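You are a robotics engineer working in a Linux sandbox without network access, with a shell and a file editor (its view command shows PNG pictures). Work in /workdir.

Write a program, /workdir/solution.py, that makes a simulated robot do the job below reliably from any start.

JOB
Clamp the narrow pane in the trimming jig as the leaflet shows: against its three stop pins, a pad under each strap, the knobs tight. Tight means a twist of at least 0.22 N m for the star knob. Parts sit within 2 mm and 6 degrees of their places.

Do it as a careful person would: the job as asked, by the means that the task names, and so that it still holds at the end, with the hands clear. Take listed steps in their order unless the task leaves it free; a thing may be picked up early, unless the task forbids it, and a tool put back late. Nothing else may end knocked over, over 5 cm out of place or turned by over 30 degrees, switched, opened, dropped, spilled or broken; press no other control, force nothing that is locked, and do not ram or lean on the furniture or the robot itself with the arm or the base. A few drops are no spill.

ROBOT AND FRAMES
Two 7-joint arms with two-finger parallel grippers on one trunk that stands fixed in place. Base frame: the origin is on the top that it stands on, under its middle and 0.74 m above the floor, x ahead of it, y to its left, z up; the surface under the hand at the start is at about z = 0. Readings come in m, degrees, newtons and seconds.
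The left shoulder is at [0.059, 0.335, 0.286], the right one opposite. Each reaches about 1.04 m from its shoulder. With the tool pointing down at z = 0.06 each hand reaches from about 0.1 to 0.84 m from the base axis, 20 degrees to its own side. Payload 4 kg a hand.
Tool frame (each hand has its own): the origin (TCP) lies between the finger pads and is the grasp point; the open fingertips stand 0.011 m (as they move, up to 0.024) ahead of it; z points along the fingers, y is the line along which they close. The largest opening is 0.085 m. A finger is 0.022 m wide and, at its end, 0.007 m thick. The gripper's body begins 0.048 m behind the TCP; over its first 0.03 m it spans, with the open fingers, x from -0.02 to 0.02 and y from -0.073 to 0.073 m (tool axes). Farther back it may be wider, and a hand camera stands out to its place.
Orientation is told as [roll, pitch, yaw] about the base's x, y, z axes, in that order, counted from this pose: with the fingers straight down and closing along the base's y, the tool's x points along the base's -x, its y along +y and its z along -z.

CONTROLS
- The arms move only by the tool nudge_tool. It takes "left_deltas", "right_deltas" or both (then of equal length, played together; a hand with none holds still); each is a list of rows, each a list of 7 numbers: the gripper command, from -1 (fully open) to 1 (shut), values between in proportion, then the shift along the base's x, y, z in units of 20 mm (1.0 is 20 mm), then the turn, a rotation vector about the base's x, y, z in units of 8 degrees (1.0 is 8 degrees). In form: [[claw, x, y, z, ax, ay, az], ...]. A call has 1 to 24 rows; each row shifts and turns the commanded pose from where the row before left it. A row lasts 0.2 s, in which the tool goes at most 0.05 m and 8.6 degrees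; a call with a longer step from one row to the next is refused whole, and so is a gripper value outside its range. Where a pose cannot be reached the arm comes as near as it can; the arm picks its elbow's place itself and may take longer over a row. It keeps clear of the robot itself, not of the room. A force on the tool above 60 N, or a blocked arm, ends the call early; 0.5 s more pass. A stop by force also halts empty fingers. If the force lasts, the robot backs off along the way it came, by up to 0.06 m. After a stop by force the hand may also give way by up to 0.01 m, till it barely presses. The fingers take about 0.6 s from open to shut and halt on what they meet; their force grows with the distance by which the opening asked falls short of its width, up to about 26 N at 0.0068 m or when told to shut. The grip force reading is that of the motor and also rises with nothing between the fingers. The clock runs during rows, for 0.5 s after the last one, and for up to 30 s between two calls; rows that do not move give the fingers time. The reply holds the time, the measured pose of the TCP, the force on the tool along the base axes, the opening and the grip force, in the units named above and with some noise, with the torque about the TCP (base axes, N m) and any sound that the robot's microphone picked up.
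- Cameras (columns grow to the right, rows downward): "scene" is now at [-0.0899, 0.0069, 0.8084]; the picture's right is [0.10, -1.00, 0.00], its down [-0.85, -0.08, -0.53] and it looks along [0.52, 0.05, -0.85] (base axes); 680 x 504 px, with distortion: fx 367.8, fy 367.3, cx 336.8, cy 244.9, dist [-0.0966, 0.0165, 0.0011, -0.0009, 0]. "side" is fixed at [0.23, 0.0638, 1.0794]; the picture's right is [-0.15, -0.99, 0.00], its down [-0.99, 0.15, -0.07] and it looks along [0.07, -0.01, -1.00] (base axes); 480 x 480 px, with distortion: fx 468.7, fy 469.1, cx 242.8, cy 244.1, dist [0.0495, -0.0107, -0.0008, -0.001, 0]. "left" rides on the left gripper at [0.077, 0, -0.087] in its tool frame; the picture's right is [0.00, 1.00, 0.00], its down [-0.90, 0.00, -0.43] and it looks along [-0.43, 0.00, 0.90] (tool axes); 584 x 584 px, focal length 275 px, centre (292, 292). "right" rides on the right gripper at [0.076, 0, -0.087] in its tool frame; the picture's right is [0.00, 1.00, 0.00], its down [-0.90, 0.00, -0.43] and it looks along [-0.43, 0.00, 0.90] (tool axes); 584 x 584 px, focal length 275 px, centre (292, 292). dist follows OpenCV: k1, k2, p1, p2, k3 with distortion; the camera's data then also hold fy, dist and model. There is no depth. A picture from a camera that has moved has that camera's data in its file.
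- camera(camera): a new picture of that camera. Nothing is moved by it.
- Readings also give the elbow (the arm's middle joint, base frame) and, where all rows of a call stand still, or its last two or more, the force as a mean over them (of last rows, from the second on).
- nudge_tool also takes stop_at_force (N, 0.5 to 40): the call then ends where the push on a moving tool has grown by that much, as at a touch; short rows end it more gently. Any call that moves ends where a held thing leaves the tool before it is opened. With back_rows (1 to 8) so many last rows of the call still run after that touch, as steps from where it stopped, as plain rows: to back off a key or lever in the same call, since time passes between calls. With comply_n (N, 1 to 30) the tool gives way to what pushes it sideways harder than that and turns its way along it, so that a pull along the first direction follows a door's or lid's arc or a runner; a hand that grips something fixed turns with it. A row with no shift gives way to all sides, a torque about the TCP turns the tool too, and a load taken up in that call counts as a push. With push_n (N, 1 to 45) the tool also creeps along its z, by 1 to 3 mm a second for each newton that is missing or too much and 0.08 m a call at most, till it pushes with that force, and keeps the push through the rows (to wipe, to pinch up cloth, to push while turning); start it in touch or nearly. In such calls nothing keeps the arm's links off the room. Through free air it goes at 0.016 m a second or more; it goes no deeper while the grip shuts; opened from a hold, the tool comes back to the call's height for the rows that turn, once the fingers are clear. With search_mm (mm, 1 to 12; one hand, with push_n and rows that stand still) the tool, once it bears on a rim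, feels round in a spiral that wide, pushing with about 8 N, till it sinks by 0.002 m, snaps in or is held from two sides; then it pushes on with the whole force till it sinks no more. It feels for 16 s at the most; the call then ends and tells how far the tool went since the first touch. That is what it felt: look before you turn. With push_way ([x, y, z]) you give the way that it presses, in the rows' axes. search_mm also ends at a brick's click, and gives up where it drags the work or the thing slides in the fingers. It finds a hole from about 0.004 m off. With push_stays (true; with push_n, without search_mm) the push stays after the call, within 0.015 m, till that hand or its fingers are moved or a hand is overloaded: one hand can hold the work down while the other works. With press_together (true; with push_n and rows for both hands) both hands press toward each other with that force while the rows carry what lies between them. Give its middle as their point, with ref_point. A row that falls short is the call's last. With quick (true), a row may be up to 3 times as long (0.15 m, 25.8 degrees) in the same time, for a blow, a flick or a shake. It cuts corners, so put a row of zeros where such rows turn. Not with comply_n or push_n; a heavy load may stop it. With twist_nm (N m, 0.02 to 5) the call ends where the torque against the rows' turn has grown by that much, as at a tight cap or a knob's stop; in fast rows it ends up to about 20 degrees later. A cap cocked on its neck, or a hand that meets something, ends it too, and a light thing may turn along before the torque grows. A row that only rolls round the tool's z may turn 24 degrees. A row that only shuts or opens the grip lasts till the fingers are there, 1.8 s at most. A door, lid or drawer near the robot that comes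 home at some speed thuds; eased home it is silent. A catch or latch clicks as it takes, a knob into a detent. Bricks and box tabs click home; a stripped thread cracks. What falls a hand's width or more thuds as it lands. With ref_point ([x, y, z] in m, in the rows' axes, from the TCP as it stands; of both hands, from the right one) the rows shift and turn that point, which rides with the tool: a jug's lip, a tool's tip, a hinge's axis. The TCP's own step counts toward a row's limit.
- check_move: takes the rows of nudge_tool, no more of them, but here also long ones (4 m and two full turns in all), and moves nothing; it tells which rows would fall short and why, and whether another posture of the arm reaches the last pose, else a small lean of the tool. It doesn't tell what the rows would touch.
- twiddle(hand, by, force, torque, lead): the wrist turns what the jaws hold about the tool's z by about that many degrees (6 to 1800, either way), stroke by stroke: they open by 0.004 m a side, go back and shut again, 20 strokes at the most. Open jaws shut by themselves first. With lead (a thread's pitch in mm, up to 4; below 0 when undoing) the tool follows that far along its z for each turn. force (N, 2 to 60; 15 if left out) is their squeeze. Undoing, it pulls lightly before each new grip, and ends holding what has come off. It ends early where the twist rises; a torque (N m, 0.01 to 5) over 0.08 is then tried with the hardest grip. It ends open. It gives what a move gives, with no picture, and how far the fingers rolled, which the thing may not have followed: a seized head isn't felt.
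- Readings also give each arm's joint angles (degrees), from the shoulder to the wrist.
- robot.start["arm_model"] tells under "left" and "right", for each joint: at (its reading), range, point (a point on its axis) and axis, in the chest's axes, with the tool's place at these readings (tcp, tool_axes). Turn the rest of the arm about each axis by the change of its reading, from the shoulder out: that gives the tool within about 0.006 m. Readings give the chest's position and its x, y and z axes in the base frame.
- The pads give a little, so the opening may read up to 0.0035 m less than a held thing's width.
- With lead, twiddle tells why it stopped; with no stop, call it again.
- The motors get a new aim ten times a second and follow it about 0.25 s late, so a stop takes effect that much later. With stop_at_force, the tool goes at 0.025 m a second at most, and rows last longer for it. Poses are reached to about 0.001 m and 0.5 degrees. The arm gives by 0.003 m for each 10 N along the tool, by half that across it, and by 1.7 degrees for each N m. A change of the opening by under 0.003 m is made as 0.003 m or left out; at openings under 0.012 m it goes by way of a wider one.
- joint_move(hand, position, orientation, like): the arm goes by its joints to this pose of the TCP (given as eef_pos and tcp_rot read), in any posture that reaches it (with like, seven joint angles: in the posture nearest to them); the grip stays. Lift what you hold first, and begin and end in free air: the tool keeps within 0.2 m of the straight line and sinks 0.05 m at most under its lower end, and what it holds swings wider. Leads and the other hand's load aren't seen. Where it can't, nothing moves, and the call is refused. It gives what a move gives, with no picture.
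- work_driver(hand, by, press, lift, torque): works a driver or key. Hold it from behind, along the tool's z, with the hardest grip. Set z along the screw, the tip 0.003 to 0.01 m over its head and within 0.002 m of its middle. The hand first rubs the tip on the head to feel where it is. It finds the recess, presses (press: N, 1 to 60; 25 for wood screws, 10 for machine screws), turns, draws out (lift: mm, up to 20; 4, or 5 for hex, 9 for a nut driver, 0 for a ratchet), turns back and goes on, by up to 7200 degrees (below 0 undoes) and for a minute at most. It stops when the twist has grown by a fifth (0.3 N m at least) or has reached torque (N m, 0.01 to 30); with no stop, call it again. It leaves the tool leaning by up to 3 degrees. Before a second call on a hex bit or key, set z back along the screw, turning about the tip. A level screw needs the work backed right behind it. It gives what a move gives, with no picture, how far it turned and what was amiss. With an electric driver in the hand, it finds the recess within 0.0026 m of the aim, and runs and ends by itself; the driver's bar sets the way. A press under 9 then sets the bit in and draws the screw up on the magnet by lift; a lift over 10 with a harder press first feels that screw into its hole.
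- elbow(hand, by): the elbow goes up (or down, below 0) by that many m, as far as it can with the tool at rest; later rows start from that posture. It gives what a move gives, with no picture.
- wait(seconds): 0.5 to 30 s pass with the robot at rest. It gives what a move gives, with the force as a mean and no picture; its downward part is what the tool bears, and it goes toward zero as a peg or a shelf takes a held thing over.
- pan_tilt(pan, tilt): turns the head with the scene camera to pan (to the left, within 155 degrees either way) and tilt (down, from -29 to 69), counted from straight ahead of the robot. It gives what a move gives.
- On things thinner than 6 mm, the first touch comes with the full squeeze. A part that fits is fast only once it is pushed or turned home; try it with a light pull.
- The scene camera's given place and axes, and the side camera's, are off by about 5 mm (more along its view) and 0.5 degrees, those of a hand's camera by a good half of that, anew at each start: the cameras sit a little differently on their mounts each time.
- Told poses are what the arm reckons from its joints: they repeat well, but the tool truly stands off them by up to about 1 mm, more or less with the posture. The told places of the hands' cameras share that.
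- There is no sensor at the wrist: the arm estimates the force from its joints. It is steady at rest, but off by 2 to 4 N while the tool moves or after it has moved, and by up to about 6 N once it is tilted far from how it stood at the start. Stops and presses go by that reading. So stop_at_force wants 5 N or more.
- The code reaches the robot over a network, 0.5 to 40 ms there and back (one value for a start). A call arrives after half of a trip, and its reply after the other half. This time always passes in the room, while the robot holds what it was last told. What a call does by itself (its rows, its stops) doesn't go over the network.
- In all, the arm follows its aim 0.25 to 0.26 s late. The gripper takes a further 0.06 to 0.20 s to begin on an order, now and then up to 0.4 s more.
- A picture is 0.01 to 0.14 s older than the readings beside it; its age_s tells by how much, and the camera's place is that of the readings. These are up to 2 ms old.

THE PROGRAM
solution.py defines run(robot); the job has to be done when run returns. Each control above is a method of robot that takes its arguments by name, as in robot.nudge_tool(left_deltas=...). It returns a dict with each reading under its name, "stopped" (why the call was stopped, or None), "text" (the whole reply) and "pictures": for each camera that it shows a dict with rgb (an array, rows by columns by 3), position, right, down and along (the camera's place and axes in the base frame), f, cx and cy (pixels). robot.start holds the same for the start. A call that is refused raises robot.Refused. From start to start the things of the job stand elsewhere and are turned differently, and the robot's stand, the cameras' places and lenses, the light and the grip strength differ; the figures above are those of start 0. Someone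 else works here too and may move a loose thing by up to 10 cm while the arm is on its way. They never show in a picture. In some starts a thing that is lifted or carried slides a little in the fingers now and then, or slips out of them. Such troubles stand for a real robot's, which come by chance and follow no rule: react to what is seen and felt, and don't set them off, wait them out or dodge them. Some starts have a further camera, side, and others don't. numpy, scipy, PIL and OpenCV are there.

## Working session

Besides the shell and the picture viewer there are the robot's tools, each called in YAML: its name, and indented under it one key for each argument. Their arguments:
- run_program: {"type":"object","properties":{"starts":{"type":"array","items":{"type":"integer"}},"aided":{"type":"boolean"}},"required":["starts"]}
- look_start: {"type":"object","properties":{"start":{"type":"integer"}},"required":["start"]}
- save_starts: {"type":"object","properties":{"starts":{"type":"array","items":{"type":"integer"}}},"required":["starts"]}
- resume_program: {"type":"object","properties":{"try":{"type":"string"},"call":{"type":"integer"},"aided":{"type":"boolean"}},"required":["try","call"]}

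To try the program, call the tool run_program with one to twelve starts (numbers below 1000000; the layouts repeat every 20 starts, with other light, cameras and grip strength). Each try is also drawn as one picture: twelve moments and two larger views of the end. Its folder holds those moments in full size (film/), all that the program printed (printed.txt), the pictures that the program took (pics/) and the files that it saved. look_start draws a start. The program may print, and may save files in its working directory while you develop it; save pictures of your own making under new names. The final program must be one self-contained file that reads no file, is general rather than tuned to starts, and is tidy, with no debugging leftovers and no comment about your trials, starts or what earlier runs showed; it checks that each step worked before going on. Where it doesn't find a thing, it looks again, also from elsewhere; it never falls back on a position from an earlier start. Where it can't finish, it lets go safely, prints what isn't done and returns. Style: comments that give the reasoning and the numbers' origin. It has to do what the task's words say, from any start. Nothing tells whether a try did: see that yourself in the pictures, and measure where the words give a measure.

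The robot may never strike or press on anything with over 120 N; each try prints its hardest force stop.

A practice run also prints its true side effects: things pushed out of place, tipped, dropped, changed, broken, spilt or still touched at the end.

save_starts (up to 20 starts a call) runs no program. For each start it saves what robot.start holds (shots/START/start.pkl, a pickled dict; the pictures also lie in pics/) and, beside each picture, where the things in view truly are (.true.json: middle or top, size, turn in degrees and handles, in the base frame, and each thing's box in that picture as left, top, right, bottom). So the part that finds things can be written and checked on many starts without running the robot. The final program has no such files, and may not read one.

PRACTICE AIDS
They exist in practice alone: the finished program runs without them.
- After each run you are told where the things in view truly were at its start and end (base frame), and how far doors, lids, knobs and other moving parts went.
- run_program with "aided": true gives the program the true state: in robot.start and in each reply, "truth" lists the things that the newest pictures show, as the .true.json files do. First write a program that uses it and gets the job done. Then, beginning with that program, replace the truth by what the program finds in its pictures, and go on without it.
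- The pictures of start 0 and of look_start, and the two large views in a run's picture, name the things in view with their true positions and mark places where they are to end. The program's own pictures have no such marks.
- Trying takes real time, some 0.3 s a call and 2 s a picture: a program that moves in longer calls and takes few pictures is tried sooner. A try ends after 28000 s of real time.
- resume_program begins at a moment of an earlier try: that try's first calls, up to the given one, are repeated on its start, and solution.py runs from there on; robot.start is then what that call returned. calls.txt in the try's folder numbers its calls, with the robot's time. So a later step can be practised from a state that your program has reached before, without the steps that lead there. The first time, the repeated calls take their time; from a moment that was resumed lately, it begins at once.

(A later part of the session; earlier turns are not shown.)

```bash
cd /workdir && cat dev/p7_plan.py
```

```text
# ----------------------------------------------------------------------------
# Choosing a hand and a grip.
# ----------------------------------------------------------------------------
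HOVER = 80.0     # a part is first looked at from this far over the grip
OVER_JIG = 86.0  # a load passes over the jig this high: 12 mm over a tightened knob
# About the line along which the jaws close; above 0 the camera is on the upper side.  A lean
# reaches near the shoulder, far out or under the leaflet, and lets a fallen part be turned up.
LEANS = (0, 15, -15, 30, -30, 45, 60)
SLOPE = 0.68     # the sine of the steepest that line may be; beyond it the knuckles meet the bench

# A hand at a tool pose: its posture a little higher up, and by how much its jaws may be
# wider than the part.  With drag, it doesn't grip the part but pulls it that way.
Stance = collections.namedtuple("Stance", "cost hand tool width spare joints drag", defaults=[None])


def backed(tool, by):
    """A tool drawn back from a grip: upwards, but square to the line along which its jaws close."""
    return pose(by * unit(EZ - tool[2, 1] * tool[:3, 1])) @ tool


def lowest(solids):
    return min(solid.low[2] for solid in solids)


def shortfall(tool, width, floor):
    """How far a tool has to rise for its slightly opened fingertips to stay 2 mm over a floor."""
    tips = corners((-11, 11), (-width / 2 - 11, width / 2 + 11), (tip_reach(width),))
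    return max(floor + 2 - apply(tool, tips)[:, 2].min(), 0)


def grips_on(thing):
    """The tool poses that grip a thing as it lies, with their widths and costs."""
    floor = lowest(thing.solids)
    for grip in thing.kind.grips:
        axis, point = thing.T[:3, :3] @ grip.axis, apply(thing.T, grip.point)
        for across, lean in itertools.product((axis, -axis), LEANS) if abs(axis[2]) < SLOPE else ():
            T = DOWN @ pose(turn=(0, lean, 0))
            # A leaning finger holds with its lower corner, 11 mm from its middle.
            corner, hold = apply(T, [(-x * np.clip(lean / full, -1, 1), 0, tip_reach(grip.width))
                                     for x, full in ((11, 1), (8, 30))])
            T[:3, 3] = -hold[0], 0, -grip.bite - corner[2]
            T = flat(*point, heading(across) - 90) @ pose(turn=(90 - angle_between(across, EZ), 0, 0)) @ T
            short = shortfall(T, grip.width, floor) / norm(across[:2])
            if short < 5:  # which leaves a bite of 3 mm on the pane, the flattest part
                yield backed(T, short), grip.width, grip.cost


def lean_cost(tool):
    """Upright is surest; with the camera on the low side it sees less and comes near the bench."""
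    lean, camera_low, slope = lean_of(tool), tool[2, 0] < -0.05, abs(tool[2, 1])
    return lean / 10 * (1 + camera_low / 2) + 3 * slope if lean < (52 if camera_low else 65) and slope < SLOPE else np.inf


def cheapest(options):
    return min(filter(None, options), key=lambda option: option[0], default=None)


class Planner:
    """Plans how a thing gets to a seat (with none, out of the way), for the bench as it stands now."""

    def __init__(self, ways, thing, seat):
        self.ways, self.bench, self.thing, self.seat = ways, ways.bench, thing, seat
        self.others = self.bench.standing(thing) + TRUNK + [hand.arm.column for hand in self.bench.hands]
        self.known = {}

    def stance(self, hand, tool, width, rise):
        """How a hand can come down by rise to a pose, or None."""
        key = hand.side, width, (tool.round(2) + 0.0).tobytes()
            self.known[key] = self._stance(hand, tool, width, rise) if lean_cost(tool) < np.inf else None

    def _stance(self, hand, tool, width, rise):
        joints, cost = self.ways.posture(hand, backed(tool, rise), tool)
        if cost > 8:
            return None
        # The sizes of the hand's body are less sure than those of the fingers.
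        body = [solid.moved(tool) for solid in [PALM] + WRIST]
        near = [solid for solid in self.others if (solid.low[:2] < tool[:2, 3] + 260).all() and (solid.high[:2] > tool[:2, 3] - 260).all()]
        room = min(clearance(body, near, 14), lowest(body)) - 8
        margin, spare = max((min(room, spare / 2, clearance([solid.moved(tool) for solid in finger_solids(round(width + spare))], near, 6)), spare)
                            for spare in (12, 8, 5))
        if margin < 1.4:  # fingers are set down within 1 mm
            return None
        return Stance(cost + lean_cost(tool) + (6 - margin) / 2, hand, tool, width, spare, joints)

    def seating(self, hand, grasp, width):
        """The stances in which a hand with this grasp puts the part into its seat."""
        goals = [self.bench.jig @ self.seat.pose @ flat(0, 0, self.seat.drop, turn) for turn in self.seat.turns] if self.seat else []
        return filter(None, (self.stance(hand, goal @ inv(grasp), width, OVER_JIG - goal[2, 3]) for goal in goals))

    def spots(self):
        """Free places on the bench from which a hand can take the part to its seat, first those
        that both hands reach with ease."""
        kind, hands = self.thing.kind, self.bench.hands
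        places = corners(np.arange(200.0, 580, 20), self.bench.jig[1, 3] + np.arange(-440.0, 441, 20), (5,))
        # Room for the part, and beside it for fingers that come at it from any side.
        free = np.min([solid.gap(places) for solid in self.others], 0) - norm(kind.rests[0].half)
        reach = np.array([np.linalg.norm((places - hand.arm.shoulder)[:, :2], axis=1) for hand in hands])
        cost = np.maximum(np.abs(reach - 470) - 120, 0).sum(0) + 4 * np.maximum(60 - free, 0)
        cost += np.linalg.norm(places - self.thing.middle, axis=1) / 10
        cost[free < 20] = np.inf
        spots = []
        while cost.min() < np.inf and len(spots) < 5:
            spot = places[cost.argmin(), :2]
            cost[np.linalg.norm(places[:, :2] - spot, axis=1) < 80] = np.inf
            there = Thing(kind, kind.rests[0], flat(*spot) @ kind.rests[0].T, 1.0, 0.0)
            if not self.seat or self.best_grip(there, self.seating, 0, first=True):
                spots.append(spot)
        return spots

    def setting_down(self, hand, grasp, width, attitudes, further=()):
        """The stances in which a hand with this grasp puts the part on the best free place that
        serves; with further, it has to be able to go on from there in one of those ways."""
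        poses = []
        for attitude in attitudes:
            T = pose(turn=attitude)
            points = np.vstack([solid.points for solid in self.thing.kind.shape.placed(T)])
            tool = flat(*-points.mean(0)[:2], -points[:, 2].min()) @ T @ inv(grasp)
            # Where a leaning finger reaches lower than the part does, the part drops the last few mm.
            if lean_cost(tool) < np.inf and shortfall(tool, width, 0) < 7:
                poses.append(raised(tool, shortfall(tool, width, 0)))
        for spot in self.spots if poses else ():
            tools = (flat(*spot, 0, yaw) @ T for T in sorted(poses, key=lean_cost)[:2] for yaw in range(0, 360, 45))
            stances = [stance for stance in (self.stance(hand, tool, width, CARRY + 4) for tool in tools)
                       if stance and (not further or self.goes_on(stance.tool @ grasp, further))]
            if stances:
                return stances
        return []

    def goes_on(self, T, further):
        """Whether the part, let go at T, can go on in one of some ways.  A round part's spin hardly matters."""
        kind = self.thing.kind
        key = len(further), (np.r_[T[:2, 3] / 20, 4 * T[:3, 2], 4 * T[:3, 0] * (kind.rests[0].period >= 180)].round() + 0.0).tobytes()
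            there = Thing(kind, None, raised(T, -lowest(kind.shape.placed(T))), 1.0, 0.0)
            self.known[key] = any(self.best_grip(there, onward, first=True) for onward in further[::-1])

    def onward(self):
        """Where the part may go, in the order of preference: into its seat; else onto the bench, to be
        gripped afresh there: upright, toppling upright, halfway to upright, or just as it lies now.
        One that leans on others shifts as it is gripped, so it never goes straight to its seat."""
        kind = self.thing.kind
        ways = [self.seating] + [functools.partial(self.setting_down, attitudes=each) for each in ([(0, 0, 0)], kind.toppling)]
        for each in (kind.halfway, [turn_of(self.thing.rest.T)]):
            ways.append(functools.partial(self.setting_down, attitudes=each, further=tuple(ways)))
        return ways[self.thing.askew:]

    def best_grip(self, thing, onward, most=90, first=False):
        """The best stance, or else the first, of those that lean no more than most, for a thing
        that is to go on in one way."""
        best, least = None, np.inf
        for tool, width, extra in sorted(grips_on(thing), key=lambda grip: grip[2] + lean_cost(grip[0])):
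            for hand in self.bench.hands if extra + lean_cost(tool) < least and lean_of(tool) < most + 1 else ():
                stance = self.stance(hand, tool, width, HOVER)
                if stance:
                    cost = stance.cost + extra + self.ways.effort(hand, stance.joints) - 4 * is_over(hand, tool)
                    then = cost < least and cheapest(onward(hand, inv(tool) @ thing.T, width))
                    if then and cost + then.cost < least:
                        best, least = stance, -np.inf if first else cost + then.cost
        return best

    def pick(self):
        """The best stance for gripping the thing so that it can go on, or None."""
        return next(filter(None, (self.best_grip(self.thing, onward) for onward in self.onward())), None)

    def drag(self):
        """For a thing that lies too close to others for the fingers: the best stance for pressing the shut
        fingertips on it and pulling it 30 mm, away from them and towards a free place, or None."""
        solids, options = self.thing.solids, []
        walls = [solid for solid in self.others if solid.high[2] > lowest(solids) + 2]

        def gap(way):
            return clearance([solid.moved(pose(way)) for solid in solids], walls, 25)

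        def merit(way):
            return gap(way) - min((norm((self.thing.middle + way)[:2] - spot) for spot in self.spots), default=0) / 4

        for way in ring(30, 0, count=16):
            gain = merit(way) - merit(0 * way)
            if gain > 2 and min(gap(share * way) for share in (0.2, 0.6, 1)) > min(gap(0 * way), 2) - 0.5:
                spot = self.thing.middle[:2] + way[:2] / 10
                under = corners(spot[0] + np.arange(-8, 9, 4), spot[1] + np.arange(-8, 9, 4), np.arange(0, 100, 0.5))
                top = max(under[solid.gap(under) < 0, 2].max(initial=0) for solid in solids)
                for hand, yaw, lean in itertools.product(self.bench.hands, range(0, 360, 30), (0, 20, 40)):
                    tool = flat(*spot, top + 11 * np.sin(np.radians(lean)), yaw) @ DOWN @ pose(turn=(0, lean, 0)) @ pose(-tip_reach(0) * EZ)
                    start = self.stance(hand, tool, 0, HOVER)
                    if start and self.stance(hand, pose(way) @ tool, 0, HOVER):
                        cost = start.cost + self.ways.effort(hand, start.joints) - 4 * is_over(hand, tool) - gain / 2
                        options.append(start._replace(cost=cost, drag=way))
        return cheapest(options)

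    def put(self, hand):
        """The best stance for putting a hand's load down, and whether that is in the seat."""
        for onward in self.onward():
            stance = cheapest(stance._replace(cost=stance.cost + self.ways.effort(hand, stance.joints))
                              for stance in onward(hand, hand.grasp, hand.width))
            if stance:
                return stance, onward == self.seating
        raise Trouble(f"the {hand.side} hand has nowhere to put the {self.thing.kind.name}")


def is_over(hand, tool):
    """Whether a hand hovers so near a grip that it can go on by small steps."""
    return norm((backed(tool, HOVER) - hand.tool)[:3, 3]) < 25 and norm(turn_of(tool @ inv(hand.tool))) < 14
```

```bash
cd /workdir && cat dev/p8_job.py
```

```text
# ----------------------------------------------------------------------------
# The job.
# ----------------------------------------------------------------------------
TIGHT = 0.22  # N m, as the job asks
TWIST = 0.4   # N m: room for the wrist's error of about 0.1; the fingers slip on a knob near there


class Job:
    def __init__(self, robot):
        self.robot, self.bench = robot, Bench(robot)
        self.ways = Ways(self.bench)
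        self.upset = False  # whether a step broke off, so that a hand may be anywhere
        self.taken = None   # the kind of the part that a hand went for last, till it is put down

    # ---- Finding things ----
    def get_ready(self):
        bench = self.bench
        for hand in bench.hands:
            hand.rise(hand.berth[2] - 15)
        for hand in sorted(bench.hands, key=lambda hand: norm(hand.tool[:3, 3] - hand.berth)):
            self.ways.park(hand)
        bench.jig = None
        for pan in (0, -20, 20):
            view = bench.overview(pan)
            bench.jig = find_jig(view)
            if bench.jig is not None:
                break
        else:
            raise Trouble("the jig isn't to be seen")
        bench.leaflet = find_leaflet(view)
        bench.clutter = find_clutter(view, bench.standing())
        for hand in bench.hands[::-1]:
            if hand.mount is None:
                seen = bench.jig
                self.calibrate(hand)
                view.frame = flat(*(bench.jig - seen)[:2, 3]) @ view.frame
        bench.leaflet = find_leaflet(view)
        bench.notice(view)

    def calibrate(self, hand):
        """A hand's camera sits some 3 mm and 0.3 degrees off its told place.  Seen with the wrist
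        at four turns, the jig stays put only under the camera's true place."""
        bench, traces, tools = self.bench, [], []
        rolls = np.array([135, 45, -45, -135]) * np.sign(hand.roll or 1)
        self.ways.go(*self.ways.overhead([hand], apply(bench.jig, (0, 0, 135)), roll=rolls[0]))
        for roll in rolls:
            hand.glide(hand.aim @ flat(0, 0, 0, roll - hand.roll))
            view = bench.look(hand)
            moves = plane_moves(bench.jig, (20, 1.5), (20, 1.5), (2, 0.7))
            guesses = (best_move(view, JIG, raised(bench.jig, dz), moves)[0] for dz in (-5, 0, 5))
            T, quality = max((fit([view], JIG, T, (5, 5, 5, 1, 1, 1), reaches=(5, 3, 2, 1.2, 1)) for T in guesses),
                             key=lambda found: found[1])
            print("      cal view", T[:3, 3].round(1), round(quality, 2), hand.joints)  # dev
            if quality > 0.5:
                traces.append(Trace(view, JIG, T).match(1))
                tools.append(hand.tool)
                bench.jig = flat(*T[:2, 3], PLATE, heading(T[:, 0]))
        if len(traces) < 3:
            raise Trouble(f"the {hand.side} camera didn't see the jig well enough")

        def poses(x):
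            return inv(tools[0]) @ traces[0].view.frame @ pose(x[:3], x[3:6]), bench.jig @ flat(x[6], x[7], 0, x[8])

        def misfit(x):
            mount, jig = poses(x)
            return np.concatenate([trace.misfit(inv(tool @ mount) @ jig) for tool, trace in zip(tools, traces)])

        x, weight = np.zeros(9), np.concatenate([trace.weight * trace.trust for trace in traces])
        for scale in (20, 3, 0.5, 0.5):
            x = robust_step(misfit, weight, x, (4, 4, 4, 0.5, 0.5, 0.5, 9, 9, 3), scale)
        print("   cal", hand.side, np.r_[poses(x)[0][:3, 3], turn_of(poses(x)[0])].round(3), np.median(np.abs(misfit(x))).round(2), np.r_[poses(x)[1][:3, 3], heading(poses(x)[1][:, 0])].round(3))  # dev
        if np.median(np.abs(misfit(x))) > 0.6:
            raise Trouble(f"the {hand.side} camera's views of the jig don't agree")
        hand.mount, bench.jig = poses(x)

    def look_round(self, hand, wanted):
        """Open the hand, which frees its camera's view, and take in what lies under it."""
        if hand.asked < OPEN:
            hand.grip(OPEN)
        else:
            hand.glide(hand.aim)
        view = self.bench.look(hand)
        self.bench.notice(view, wanted)
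        return view

    def search(self, kind):
        """Look for a missing part: over the jig, from the head, then from the hands all over the bench."""
        bench, missing = self.bench, self.bench.missing(kind)
        x, y = bench.jig[:2, 3]
        places = [(x, y + dy, 250) for dy in (250, -250, 500, -500)] + [(180, y + dy, 250) for dy in (150, -150)]
        round_jig = [(x + dx, y + dy, 150) for dx in (-50, 70) for dy in (-100, 100)]
        for where in [(x, y, 200), 0, 30, -30, *places, *round_jig]:
            if np.ndim(where):
                try:
                    hand, T, joints = self.ways.overhead(bench.hands, where)
                except Trouble:
                    continue
                self.ways.go(hand, T, joints)
                self.look_round(hand, kind)
            else:
                for hand in bench.hands:
                    self.ways.park(hand)
                bench.notice(bench.overview(where))
            if bench.missing(kind) < missing:
                return
        raise Trouble(f"a {kind.name} is nowhere to be seen")

    def inspect(self, seats):
        """Measure parts in the jig from several sides, till each has been seen to sit right.
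        One that never does counts as loose again, or as lost if it wasn't found at all."""
        bench, doubtful, found = self.bench, set(seats), {}
        middle = np.mean([seat.pose[:2, 3] for seat in seats], 0)
        for yaws in ((0, 30, -30), (180, 150, 210), (90, 60, 120), (270, 240, 300)):
            hand, T, joints = self.ways.overhead(bench.hands, apply(bench.jig, (*middle, 125)), yaws)
            self.ways.go(hand, T, joints)
            hand.grip(OPEN)
            view = bench.look(hand)
            for seat, there in bench.judge(view).items():
                found[seat] = there or found.get(seat, False)
                if seat.good:
                    doubtful.discard(seat)
            if not doubtful:
                return
        for seat in doubtful & set(found):
            seat.misplaced = True
            if not found[seat]:
                bench.remove(seat.thing)
        bench.notice(view)

    # ---- Handling ----
    def fetch(self, things, seat):
        """Take one of some things to a seat (with none, out of the way), or a step nearer to that."""
        thing, stance, view = self.approach(things, seat)
        self.taken = thing.kind
        if stance.drag is None:
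            self.pick(thing, stance, view)
            self.put(stance.hand, seat)
        else:
            self.drag(thing, stance)
        self.taken = None

    def approach(self, things, seat):
        """Bring a hand over one of some things, and plan anew from what it sees there, till the plan stands."""
        bench, hand, view = self.bench, None, None
        for _ in range(6):
            thing, stance = self.choose(things, seat)
            if stance.hand is hand and is_over(hand, stance.tool):
                return thing, stance, view
            hand = stance.hand
            print("   pick", thing.kind.name, thing.rest.name, thing.middle.round(), hand.side, "lean %.0f cost %.1f spare %d" % (lean_of(stance.tool), stance.cost, stance.spare), stance.drag)  # dev
            self.ways.go(hand, backed(stance.tool, HOVER), stance.joints)
            view = self.look_round(hand, thing.kind)
            if thing not in bench.seated():
                things = sorted(bench.loose(thing.kind), key=lambda other: norm(other.middle - thing.middle))
        raise Trouble(f"the {thing.kind.name} doesn't stay where it was seen")

    def drag(self, thing, stance):
        """The rubber of the fingertips holds better on a part than the part does on the bench."""
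        hand = stance.hand
        hand.grip(0)
        hand.glide(raised(stance.tool, 6), stop_at_force=10)
        hand.move(raised(stance.tool, -2), step=4, stop_at_force=TOUCH)
        print("      pressed", (hand.tool - stance.tool)[:3, 3].round(1), hand.reading("wrist_force"))  # dev
        hand.shift(stance.drag, step=3, push_n=7, push_way=[0, 0, -1], stop_at_force=20)
        print("      dragged", (hand.tool - stance.tool)[:3, 3].round(1), hand.reading("wrist_force"))  # dev
        self.bench.remove(thing)
        hand.rise(110)
        self.look_round(hand, thing.kind)

    def pick(self, thing, stance, high):
        """Take up a thing that the hand has just seen in the view high."""
        bench, hand, kind, grasp = self.bench, stance.hand, thing.kind, inv(stance.tool) @ thing.T
        hand.grip(stance.width + stance.spare)
        hand.glide(backed(stance.tool, 25), stop_at_force=10)
        # A second picture from just above it gives its height too, and shows that it is still there.
        views, others = [high, bench.look(hand)], bench.standing(thing)
        T = thing.T  # dev
        thing.refit(views, others, 0.5)
        if thing.quality < 0.5 and thing not in bench.seated():
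            thing.askew = True
            thing.refit(views, others)
        print("      two views", (thing.T - T)[:3, 3].round(2), round(thing.quality, 2), thing.T[:3, 3].round(1), round(heading(thing.T[:, 0]), 1), "ASKEW %.0f" % angle_between(thing.T[:3, 2], EZ) if thing.askew else "")  # dev
        if thing.quality < 0.5:
            bench.remove(thing)
            raise Trouble(f"the {kind.name} isn't where it seemed to be")
        target = thing.T @ inv(grasp)
        if thing.askew:
            target = min((tool for tool, _, _ in grips_on(thing)), default=target,
                         key=lambda tool: norm((tool - target)[:3, 3]) + norm(turn_of(tool @ inv(target))))
            hand.glide(backed(target, 25), stop_at_force=10)
        hand.glide(target, stop_at_force=TOUCH + 2)
        hand.settle(target, (0, 0, tip_reach(stance.width)), 0.6)
        hand.grip(0)
        hand.glide(hand.aim)
        print("      gripped", hand.opening, hand.reading("wrist_force"))  # dev
        if abs(hand.opening - stance.width) > 4:
            raise Trouble(f"the {hand.side} hand missed the {kind.name}")
        bench.remove(thing)
        hand.load, hand.grasp, hand.width = thing, inv(hand.tool) @ thing.T, hand.opening
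        hand.rise(OVER_JIG if bench.on_jig(thing.middle, 30) else CARRY + 4)
        self.check_load(hand)

    def choose(self, things, seat):
        """The first of some things that a hand can get at, and how."""
        if not things:
            raise Trouble("the part is no longer where it was")
        for plan, thing in itertools.product((Planner.pick, Planner.drag), things):
            stance = plan(Planner(self.ways, thing, seat))
            if stance:
                return thing, stance
        raise Trouble(f"no hand can get at the {things[0].kind.name}")

    def check_load(self, hand):
        """See how the load sits in the fingers.  Returns the picture, and whether it has slid.
        One picture hardly tells a shift along its line of sight, so the load is taken to have
        stayed, or else to have sunk straight down, unless another pose fits plainly better."""
        shape = hand.load.kind.shape

        def measure(view, grasp, across=0, down=0, turn=0):
            tips = flat(*apply(hand.tool, (0, 0, tip_reach(hand.width) - 5)), heading(hand.tool[:, 1]) - 90)
            moves = plane_moves(tips @ pose(turn=(90, 0, 0)), (across, 0.8), (down, 0.8), (turn, 2))
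            T, _ = best_move(view, shape, hand.tool @ grasp, moves, blur=1.0)
            T, quality = fit([view], shape, T, (across / 4, 0.5, 1.5, 0, turn / 4, 0.5), tips, reaches=(2, 1.2, 1))
            print("      load", across, down, turn, (inv(tips) @ T @ inv(hand.tool @ hand.grasp) @ tips)[:3, 3].round(2), turn_of(inv(tips) @ T @ inv(hand.tool @ hand.grasp) @ tips).round(1), round(quality, 2))  # dev
            return quality, inv(hand.tool) @ T

        view = self.bench.look(hand)
        options = [measure(view, hand.grasp, *leeway) for leeway in ((0, 0, 0), (0, 15, 0), (10, 15, 24))]
        qualities, grasps = np.array([quality for quality, _ in options]), [grasp for _, grasp in options]
        doubts = np.array([0, 0.08, 0.16])
        if (qualities - doubts).argmax():
            # What lies behind the load may feign its edges, but not from two places.
            hand.glide(raised(hand.aim, 15))
            view = self.bench.look(hand)
            qualities = (qualities + [measure(view, grasp)[0] for grasp in grasps]) / 2
        best = (qualities - doubts).argmax()
        if best: print("      SLID", best)  # dev
        if qualities[best] < 0.4:
            raise Trouble(f"the {hand.load.kind.name} isn't seen well in the hand")
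        hand.grasp = grasps[best]
        return view, best > 0

    def put(self, hand, seat):
        """Put the load into a seat if there is one and the grip suits it, else onto the bench."""
        bench, thing = self.bench, hand.load
        for _ in range(3):
            stance, seated = Planner(self.ways, thing, seat).put(hand)
            print("   put", thing.kind.name, "in " + seat.name if seated else "on the bench", stance.tool[:3, 3].round(), "lean %.0f cost %.1f spare %d" % (lean_of(stance.tool), stance.cost, stance.spare))  # dev
            goal = stance.tool @ hand.grasp
            self.ways.go(hand, raised(stance.tool, OVER_JIG - goal[2, 3] if seated else CARRY + 4), stance.joints)
            hand.glide(hand.aim)
            if not seated or not self.check_load(hand)[1]:
                break
        if seated:
            goal = raised(goal, -seat.drop)
            self.insert(hand, seat, inv(bench.jig) @ goal)
        else:
            # It may have slid down in the fingers; the touch ends the way in any case.
            hand.glide(raised(stance.tool, 15), stop_at_force=10)
            hand.move(raised(stance.tool, -1), step=4, stop_at_force=TOUCH)
        hand.load = None
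        hand.grip(hand.width + min(stance.spare, 8))
        if abs(hand.aim[2, 1]) > 0.2:  # the part leans on the lower finger, which is drawn out from under it
            hand.glide(backed(hand.aim, 30))
        hand.rise(110)
        if seated:
            hand.grip(OPEN)
            seat.thing, seat.misplaced = Thing(thing.kind, thing.kind.rests[0], goal, 1.0, 0.0), False
            seat.puts += 1
            bench.judge(bench.look(hand))
        else:
            self.look_round(hand, thing.kind)

    def insert(self, hand, seat, goal):
        """Lower the load to a pose (jig's frame), all but the last bit, which it drops."""
        bench = self.bench
        # The pane comes down clear of the pins and is then slid against them.
        aside = np.array([2.5, -2.5, 0]) * (seat.kind is PANE)
        goal = pose(aside) @ goal
        hand.glide(raised(bench.jig @ goal @ inv(hand.grasp), seat.entry + 8), stop_at_force=10)
        jig = bench.refit_jig(self.check_load(hand)[0])
        target = jig @ goal @ inv(hand.grasp)
        hand.glide(raised(target, seat.entry + 2.5), stop_at_force=TOUCH + 2)
        hand.settle(raised(target, seat.entry + 2.5), hand.grasp[:3, 3])

        def lower():
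            stopped = hand.shift((0, 0, target[2, 3] + seat.drop - hand.tool[2, 3]), step=4, stop_at_force=TOUCH + 1)
            print("      lowered", (apply(hand.tool, hand.grasp[:3, 3]) - apply(target, hand.grasp[:3, 3])).round(2), hand.reading("wrist_force"), stopped)  # dev
            return hand.tool[2, 3] - target[2, 3]

        height = lower()
        if seat.kind in (PIN, STRAP, KNOB) and height > seat.entry - 2.5:
            # It stands on the rim of its hole, or on the end of its stud.
            hand.move(hand.aim, still=2, push_n=10, search_mm=3, push_way=[0, 0, -1])
            print("      searched", (apply(hand.tool, hand.grasp[:3, 3]) - apply(target, hand.grasp[:3, 3])).round(2), hand.reading("wrist_force"))  # dev
            height = hand.tool[2, 3] - target[2, 3]
            if height > seat.drop + 2:
                height = lower()
        # Half way in is enough for a pin or a knob: it slides on when the fingers let it go.
        if height > (seat.entry * 0.55 if seat.kind in (PIN, KNOB) else 4):
            raise Trouble(f"the {seat.name} stands {height:.0f} mm too high")
        if seat.kind is PAD:
            # Nothing guides a pad, so it is set right once more where it is let go.
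            hand.settle(raised(target, max(height, seat.drop)), hand.grasp[:3, 3], 0.3)
            print("      settled", (apply(hand.tool, hand.grasp[:3, 3]) - apply(target, hand.grasp[:3, 3])).round(2), hand.reading("wrist_force"))  # dev
        if seat.kind is PANE:
            # 0.7 mm more than the way aside: the pins stand 0.3 mm off, and the arm gives.
            hand.shift(jig[:3, :3] @ aside * -1.28 + 0.6 * EZ * (height > seat.drop + 0.7), step=1, stop_at_force=10)
            hand.shift((0, 0, -1.2))
            print("      against", (apply(hand.tool, hand.grasp[:3, 3]) - apply(target, hand.grasp[:3, 3])).round(2), hand.reading("wrist_force"))  # dev

    def gauge(self, hand, seat):
        """How high a knob stands on its stud, and the jig as this hand sees it."""
        bench = self.bench
        view = bench.look(hand)
        jig = bench.refit_jig(view)
        T = jig @ seat.pose
        moves = np.array([T @ flat(0, 0, z - THREAD, turn) @ inv(T)
                          for z in np.arange(STRAP_TOP - 2, STUD_TOP, 0.5) for turn in range(0, 60, 4)])
        T, quality = fit([view], KNOB.shape, best_move(view, KNOB.shape, T, moves, blur=1.0)[0], (0.05, 0.05, 3, 0, 0, 10), reaches=(2, 1.2, 1))
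        print("      gauge", (inv(jig @ seat.pose) @ T)[:2, 3].round(2), round(T[2, 3] - jig[2, 3], 2), round(quality, 2))  # dev
        if quality < 0.45:
            seat.good = False
            raise Trouble(f"the {seat.name} isn't seen on its stud")
        seat.thing.T = bench.jig @ inv(jig) @ T
        return T[2, 3] - jig[2, 3], jig

    def tighten(self, seat):
        """Run a knob down its stud till the twist holds it, and see that it then bears on the strap."""
        bench, grip, twists = self.bench, KNOB.grips[0], []
        above = grip.point[2] - grip.bite + tip_reach(grip.width)
        # The wrist's strokes run 144 degrees from here, about the middle of its range.
        hand, hover, joints = self.ways.overhead(bench.hands, apply(bench.jig @ seat.pose, (0, 0, above + 30)), roll=-72)
        for _ in range(12):
            # The hand follows less far than the knob sinks, so it is set anew every few turns.
            self.ways.go(hand, hover, joints)
            hand.grip(grip.width + 16)
            height, jig = self.gauge(hand, seat)
            # The first stop may come 10 degrees early, so a second one is waited for.  A weak
            # grip slips sooner, and is given more strokes.
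            if sum(twist >= 0.3 for twist in twists) >= 2 or sum(twist >= TIGHT for twist in twists) >= 4:
                break
            T = pose(apply(jig, (*seat.pose[:2, 3], height + above)) - hover[:3, 3]) @ hover
            hand.glide(T, stop_at_force=10)
            hand.settle(T, (0, 0, 0), 0.5)
            reply = hand.call("twiddle", hand=hand.side, by=864 if height > STRAP_TOP + 0.8 else 288, lead=PITCH, torque=TWIST)
            print("      twiddle", {k: v for k, v in reply.items() if not k.startswith(("left", "right", "chest", "head", "text", "pictures", "truth"))}, hand.joints, (hand.tool - T)[:3, 3].round(1))  # dev
            slipped = re.search(r"([\d.]+) N m", reply["stopped"] or "")
            twists.append(float(slipped[1]) if slipped else TWIST * ("torque asked" in (reply["stopped"] or "")))
            hand.aim, hand.asked = hand.tool, hand.opening
            hand.shift((0, 0, hover[2, 3] - hand.aim[2, 3]))
        else:
            raise Trouble(f"the {seat.name} doesn't come tight")
        if height > STRAP_TOP + 2:
            raise Trouble(f"the {seat.name} jams {height - STRAP_TOP:.0f} mm over its strap")
        seat.tight = True
        hand.rise(130)

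    # ---- The steps ----
    def advance(self, seat):
        """Do the next thing that a seat needs."""
        bench, obstacles = self.bench, self.bench.in_the_way(seat)
        if seat.thing and not (seat.good or seat.misplaced):
            self.inspect([seat])
        elif obstacles:
            wanted = len(obstacles) == 1 and obstacles[0].kind is seat.kind and not seat.thing
            self.fetch(obstacles[:1], seat if wanted else None)
        elif seat.good:
            self.tighten(seat)
        elif seat.thing:
            self.fetch([seat.thing], seat)
        else:
            if not bench.loose(seat.kind):
                self.search(seat.kind)
            self.fetch(bench.loose(seat.kind), seat)

    def recover(self):
        """After a step broke off: get clear, put down what is still held, and look at what happened.
        A part that fell is found first, since it may lie in the way of the next step."""
        bench = self.bench
        for hand in bench.hands:
            if hand.load or not hand.is_parked:
                hand.call("wait", seconds=1.0)
                hand.aim = hand.tool
                if not hand.load and hand.asked < hand.opening - 1:
                    hand.grip(hand.opening + 8)
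                hand.rise(OVER_JIG if hand.load else 130)
                if hand.load:
                    self.put(hand, None)
                else:
                    bench.judge(self.look_round(hand, self.taken))
        kind, self.taken = self.taken, None
        if kind and bench.missing(kind) > 0:
            self.search(kind)

    def work(self):
        bench, ready, troubles = self.bench, False, 0
        # Twelve steps do the job when all goes well.
        for _ in range(80):
            seat = bench.next_seat()
            print("== %s t=%.0f" % (seat and seat.name, bench.readings["t"]))  # dev
            try:
                if not ready:
                    self.get_ready()
                    ready, self.upset = True, False
                elif self.upset:
                    self.recover()
                    self.upset = False
                elif seat:
                    self.advance(seat)
                else:
                    self.inspect(bench.seats)
                    if not bench.next_seat():
                        return
            except (Trouble, self.robot.Refused) as trouble:
                print(f"Trouble: {trouble}.")
                self.upset, troubles = True, troubles + 1
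                if troubles > 20:
                    return

    def finish(self):
        """Leave the hands empty and clear, and tell how the job stands."""
        for hand in self.bench.hands:
            try:
                if hand.load:
                    hand.aim = hand.tool
                    hand.move(raised(hand.aim, -hand.aim[2, 3]), stop_at_force=TOUCH)
                    hand.load = None
                    hand.grip(hand.opening + 8)
                hand.rise(130)
                self.ways.park(hand)
            except (Trouble, self.robot.Refused) as trouble:
                print(f"Trouble: {trouble}.")
        left = [seat.name + (" (not tight)" if seat.good else "") for seat in self.bench.seats if not (seat.good and seat.tight)]
        print("Not done: " + ", ".join(left) + "." if left else "The pane is clamped.")


def run(robot):
    job = Job(robot)
    job.work()
    job.finish()
```

```bash
cd /workdir && cat dev/p9_dev.py dev/stress.py dev/replay.py dev/ed.py dev/t_seq.py dev/t_fall.py dev/t_flip.py; ls dev runs
```

```text
# ---- development only ----
import pickle, time
_run = run
_print = print
_out = []
def print(*a):
    line = ' '.join(map(str, a)); _out.append(line)
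    if line.startswith(('Trouble', 'Not done', 'The pane', 'real')): _print(line[:90])
class Recorder:
    def __init__(s, robot):
        s.r, s.start, s.Refused, s.log, s.last, s.n = robot, robot.start, robot.Refused, [], dict(robot.start), 0
    def __getattr__(s, name):
        def call(**kw):
            s.n += 1
            r = getattr(s.r, name)(**kw)
            s.last.update(r)
            if name == 'camera' and 'truth' in r: s.last['truth_of'] = r['truth']
            if name == 'camera':
                s.log.append(dict(n=s.n, cam=kw['camera'], read={k: v for k, v in s.last.items() if k not in ('pictures', 'text', 'arm_model')}))
                print('      [pic %d call %d]' % (len(s.log) - 1, s.n))
            return r
        return call
def run(robot):
    np.set_printoptions(suppress=True, linewidth=200)
    rec = Recorder(robot); t0 = time.time(); c0 = time.process_time()
    try: _run(rec)
    finally:
        pickle.dump(dict(log=rec.log, arm_model=robot.start.get('arm_model')), open('log.pkl', 'wb'))
        open('dev.txt', 'w').write('\n'.join(_out) + '\n')
        print('real %.0f cpu %.0f' % (time.time() - t0, time.process_time() - c0))

# ---- stress: drop loads on purpose (practice only) ----
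_go = Ways.go
_drops = collections.Counter()
_rng = None
STRESS = dict(p=0.5, most=1, modes=['lift', 'lift', 'way', 'way', 'jig', 'tumble', 'tumble'])
def go(self, hand, target, joints):
    global _rng
    b = self.bench
    if _rng is None: _rng = np.random.default_rng(int(abs(b.robot.start['left_eef_pos'][0] * 1e4 + b.robot.start['right_eef_pos'][1] * 1e6)))
    start = hand.tool
    if hand.load and b.on_jig(target[:3, 3]) and norm((start - target)[:2, 3]) > 60:
        key = hand.load.kind.name, sum(s.thing is not None for s in b.seats)
        _drops[key] += 1
        if _drops[key] <= STRESS['most'] and _rng.random() < STRESS['p']:
            mode = _rng.choice(STRESS['modes'])
            way = unit((target - start)[:3, 3] * (1, 1, 0)); v = _rng.uniform(0.3, 1.2)
            try:
                if mode == 'jig':
                    _go(self, hand, target, joints)
                    back = -way * _rng.uniform(20, 150) + np.r_[_rng.normal(0, 12, 2), 0]
                    hand.glide(pose(back - 30 * way) @ hand.aim @ flat(0, 0, 0, _rng.uniform(-25, 25)))
                elif mode == 'lift':
                    v = _rng.uniform(0, 0.3)
                else:
                    place = start[:3, 3] + _rng.uniform(0.1, 0.6) * (target - start)[:3, 3]; place[2] = max(place[2], 95)
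                    _go(self, *self.overhead([hand], place))
                    if mode == 'tumble':
                        hand.glide(raised(hand.aim, 30) @ pose(turn=(_rng.uniform(-35, 35), _rng.uniform(-40, 50), 0)))
            except (Trouble, b.robot.Refused) as e:
                print('      stress skipped', e)
                if not hand.load: raise
                return _go(self, hand, target, joints)
            name = hand.load.kind.name
            print('DROP', mode, name, hand.tool[:3, 3].round())
            claw = 1 - 2 * (hand.width + 14) / OPEN
            rows = [[1.0, *map(float, way * v), 0, 0, 0]] + [[float(claw), *map(float, way * v), 0, 0, 0]] * 3
            hand.load = None
            hand.call('nudge_tool', **{hand.side + '_deltas': rows})
            hand.aim = hand.tool; hand.asked = hand.opening
            raise Trouble(f'DROPPED {name}')
    _go(self, hand, target, joints)
Ways.go = go
import pickle, json, glob, cv2, numpy as np, sys, os
exec(''.join(open(f).read() for f in sorted(glob.glob('/workdir/dev/p[1-8]_*.py'))))
exec(open('/workdir/dev/zoom.py').read())
np.set_printoptions(precision=2,suppress=True,linewidth=200)
def load(run):
    d=glob.glob(f'/workdir/runs/{run}*')[0]
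    L=pickle.load(open(d+'/log.pkl','rb'))
    fs=[f for f in sorted(glob.glob(d+'/pics/*.png'),key=lambda f:int(os.path.basename(f).split('_')[0])) if not os.path.basename(f).startswith('000_')]
    for l,f in zip(L['log'],fs): l['file']=f
    return L
def picture(l):
    p=json.load(open(l['file'][:-4]+'.json')); p['rgb']=cv2.imread(l['file'])[:,:,::-1].copy(); return p
class Fake:
    class Refused(Exception): pass
    def __init__(s,L):
        s.L=L; s.start=dict(L['log'][0]['read'],arm_model=L['arm_model']); s.i=0
    def camera(s,camera): 
        l=s.L['log'][s.i]; return dict(pictures={camera:picture(l)})
def at(bench,i):
    bench.robot.i=i; l=bench.robot.L['log'][i]; bench.readings.update(l['read'])
    h={h.side:h for h in bench.hands}.get(l['cam'])
    return bench.look(h)
def draw(v,items,gain=1.5,sc=3,half=110,centre=None,lab=''):
    """items: (shape,T[,others])"""
    c=v.project(items[0][1][:3,3]) if centre is None else np.array(centre)
    x0,y0=int(c[0]-half),int(c[1]-half)
    big=cv2.copyMakeBorder(v.rgb,400,400,400,400,0)
    i=cv2.resize(big[y0+400:y0+400+2*half,x0+400:x0+400+2*half],None,fx=sc,fy=sc,interpolation=cv2.INTER_CUBIC)
    i=np.ascontiguousarray(np.clip(255*(np.maximum(i,0)*gain/255)**0.8,0,255).astype('u1')[:,:,::-1])
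    for it in items:
        t=Trace(v,*it).match(1)
        for p,tr,o in zip(t.uv,t.trust,t.offset):
            q=(p-(x0,y0)+0.5)*sc-0.5; g=tr*np.exp(-0.5*(o/0.8)**2)
            cv2.circle(i,(int(round(q[0])),int(round(q[1]))),1,(0,int(255*g),int(255*(1-g))),-1)
    cv2.putText(i,lab,(3,14),0,0.5,(0,255,255))
    return i
def setup(run):
    import re
    L=load(run); job=Job(Fake(L)); b=job.bench
    txt=open(glob.glob(f'/workdir/runs/{run}*')[0]+'/printed.txt').read()
    d=glob.glob(f'/workdir/runs/{run}*')[0]; new=os.path.exists(d+'/dev.txt')
    if new: txt=open(d+'/dev.txt').read()
    for h in b.hands:
        m=re.search(r'cal %s \[(.*?)\] \S+ \[(.*?)\]'%h.side,txt)
        if m:
            x=np.array(m.group(1).split(),float); h.mount=(np.eye(4) if new else pose((76.3,0,-86.7),(-20,-20,88.33)))@pose(x[:3],x[3:6]); b.jig=flat(*np.array(m.group(2).split(),float))
    return L,job,b
def sub(f,a,b):
    f='/workdir/dev/'+f; s=open(f).read(); assert s.count(a)==1,(f,a,s.count(a)); open(f,'w').write(s.replace(a,b))
def between(f,a,b,new):
    """replace from the start of a up to the start of b"""
    f='/workdir/dev/'+f; s=open(f).read(); assert s.count(a)==1,(f,a,s.count(a)); i=s.index(a); j=s.index(b,i) if b else len(s)
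    open(f,'w').write(s[:i]+new+s[j:])
# crops round a true thing for a range of pictures: run name first last [step]
import sys; exec(open('/workdir/dev/t_fall.py').read().split("\nif __name__")[0])
def crops(run,name,idx,near=None,half=70,sc=2.4,cols=5):
    L,job,b=setup(run); ims=[]
    for i in idx:
        l=L['log'][i]; v=at(b,i)
        tt=[t for k,c,t in state(b,l) if name in t['name']] or [t for t in l['read']['truth_of'] if name in t['name']]
        if not tt: continue
        t=min(tt,key=lambda t:norm(1000*np.array(t['centre'][:2])-(near if near is not None else v.eye[:2])))
        c=1000*np.array(t['centre']); print(i,l['cam'],c,t['yaw'],t['tilt'],t.get('foot_top_z'))
        ims.append(draw(v,[],centre=np.clip(v.project(c),0,583),half=half,sc=sc,lab='%d tilt %d'%(i,t['tilt'])))
    cv2.imwrite('/workdir/pics/m.png',grid(ims,cols))
if __name__=='__main__':
    crops(sys.argv[1],sys.argv[2],[int(a) for a in sys.argv[3].split(',')],half=int(sys.argv[4]) if len(sys.argv)>4 else 70,sc=336/2/int(sys.argv[4]) if len(sys.argv)>4 else 2.4)
import sys,re,time; exec(open('/workdir/dev/replay.py').read())
NAMES={'stop pin':PIN,'narrow framed pane':PANE,'plywood pad':PAD,'short clamp strap':STRAP,'star knob':KNOB,'pin block':BLOCK}
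CENTRE={PIN:(0,0,17),PANE:(0,0,5.1),PAD:(0,0,6),STRAP:(-6.5,0,6),KNOB:(0,0,11),BLOCK:(0,0,10)}
def state(b,l):
    """seats from the truth; returns the loose truths"""
    loose=[]
    for s in b.seats: s.thing=None
    for t in l['read']['truth_of']:
        if t['name']=='leaflet':
            T=flat(*(1000*np.array(t['centre'][:2])),0,t['yaw']+90); b.leaflet=T@flat(-96.5,0)
        if t['name'] not in NAMES: continue
        k=NAMES[t['name']]; c=1000*np.array(t['centre'])
        for s in b.seats:
            T=b.jig@s.pose
            if s.kind is k and t['tilt']<3 and norm((apply(T,CENTRE[k])-c)*(1,1,0.3 if k is KNOB else 1))<5.5:
                s.thing=Thing(k,k.rests[0],pose((c-apply(T,CENTRE[k]))*(1,1,k is KNOB))@T,1,0); s.good=True; break
        else: loose.append((k,c,t))
    return loose
if __name__=='__main__':
    ims=[]; _p=print
    for d in sorted(glob.glob('/workdir/runs/%s*'%sys.argv[1])):
        txt=open(d+'/dev.txt').read()
        if 'DROPPED' not in txt: continue
        L,job,b=setup(os.path.basename(d))
        for m in re.finditer(r'Trouble: DROPPED (.*?)\.\n.*?\[pic (\d+)',txt,re.S):
            if len(sys.argv)>2 and m[1] not in sys.argv[2:]: continue
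            kind=[k for k in KINDS if k.name==m[1]][0]
            for i in (int(m[2]),int(m[2])+1):
                l=L['log'][i]
                loose=[x for x in state(b,l) if x[0] is kind]
                if not loose: continue
                k,c,t=min(loose,key=lambda x:norm(x[1]-b.jig[:3,3]))
                b.things=[]; v=at(b,i); t0=time.time(); print=lambda *a:None
                b.notice(v,kind); print=_p
                th=min(b.loose(kind),key=lambda th:norm(apply(th.T,CENTRE[k])-c),default=None)
                false=[(x.kind.name,x.middle.round(),round(x.quality,2),round(x.score,2)) for x in b.things if not any(kk is x.kind and norm(apply(x.T,CENTRE[kk])-cc)<15 for kk,cc,_ in state(b,l)) and norm(x.middle-b.jig[:3,3])<200]
                s='%s %d %s true %s tilt %d'%(d[-4:],i,kind.name,c,t['tilt'])
                if th and norm(apply(th.T,CENTRE[k])-c)<40:
                    print(s,'| err',(apply(th.T,CENTRE[k])-c).round(1),'tilt %.0f'%angle_between(th.T[:3,2],EZ),th.rest.name,'ASKEW'*th.askew,'%.2f/%.2f'%(th.score,th.quality),'%.1fs'%(time.time()-t0),false or '')
                    ims.append(draw(v,[(kind.shape,th.T)],centre=v.project(c),half=110,sc=1.5,lab='%s %d'%(d[-4:],i)))
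                else:
                    print(s,'| NOT FOUND','%.1fs'%(time.time()-t0),false or ''); ims.append(draw(v,[],centre=np.clip(v.project(c),0,583),half=110,sc=1.5,lab='%s %d none'%(d[-4:],i)))
    cv2.imwrite('/workdir/pics/m.png',grid(ims,6))
import sys; exec(open('/workdir/dev/t_fall.py').read().split("\nif __name__")[0])
def nose(T,views,others):
    out=[]
    for v in views:
        t=Trace(v,STRAP.shape,T,others).match(1)
        m=(t.points[:,0]<-40); g=t.trust*np.exp(-0.5*(t.offset/0.8)**2)
        z=apply(T,t.points)[:,2]-apply(T,(0,0,6))[2]; up=T[2,2]>0
        top=m&((t.points[:,2]>2)==up)
        out.append((g[m].mean() if m.any() else -1, g[top].mean() if top.any() else -1))
    return np.array(out)
for d in sorted(glob.glob('/workdir/runs/01[12]*')):
    txt=open(d+'/dev.txt').read(); L=None
    for m in re.finditer(r'pick strap (upright|upside down)[^\n]*\n(?:[^\n]*hop[^\n]*\n)*\s*\[pic (\d+)[^\n]*\n[^\n]*things[^\n]*\n\s*\[pic (\d+)',txt):
        if L is None: L,job,b=setup(os.path.basename(d))
        i,j=int(m[2]),int(m[3]); l=L['log'][j]; views=[at(b,i),at(b,j)]
        loose=[x for x in state(b,l) if x[0] is STRAP]
        if not loose: continue
        tcp=1000*np.array(l['read'][l['cam']+'_eef_pos']); k,c,t=min(loose,key=lambda x:norm(x[1]-tcp))
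        if 3<t['tilt']<177: continue
        res=[]
        for rest in STRAP.rests[:2]:
            th=fit_lying(views[0],STRAP,rest,c+4*EZ,t['yaw']+90,[],c[2]-6); q1=th.quality; th.refit(views,[],0.5); res.append((q1,th.quality,nose(th.T,views,[])))
        side=apply(inv(th.T),views[1].eye)[0]
        true=int(t['tilt']>90); r,w=res[true],res[1-true]
        print(d[-8:],j,'UD' if true else '  ','camx %4d'%side,'single %.2f %+.2f two %.2f %+.2f'%(r[0],r[0]-w[0],r[1],r[1]-w[1]),'nose all',(r[2]-w[2])[:,0],'top',(r[2]-w[2])[:,1],r[2][:,1])
dev:
base.py
ed.py
g1.py
g2.py
g3.pkl
g3.py
g4.py
g5.py
g6.py
ld.py
models0.py
mont.py
p1_geom.py
p2_models.py
p3_view.py
p4_arm.py
p5_hand.py
p6_world.py
p7_plan.py
p8_job.py
p9_dev.py
replay.py
stress.py
t1.py
t_dbg.py
t_detect.py
t_drops.py
t_fall.py
t_false.py
t_flip.py
t_lost.py
t_plan.py
t_rep.py
t_seq.py
t_show.py
t_tint.py
zoom.py

runs:
002_start0
003_start0
004_start0
005_start3
006_start3
007_start4
007_start8
008_start0
008_start1
008_start2
008_start5
008_start6
008_start7
009_start6
010_start10
010_start11
010_start12
010_start13
010_start14
010_start15
010_start16
010_start17
010_start18
010_start19
010_start4
010_start9
011_start1000
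011_start1001
011_start1002
011_start1003
011_start1005
011_start1006
011_start1007
011_start1010
011_start1012
011_start1015
011_start1016
011_start1018
012_start1000
012_start1001
012_start1002
012_start1003
012_start1004
012_start1007
012_start1008
012_start1012
012_start1013
012_start1016
012_start1017
012_start1019
```

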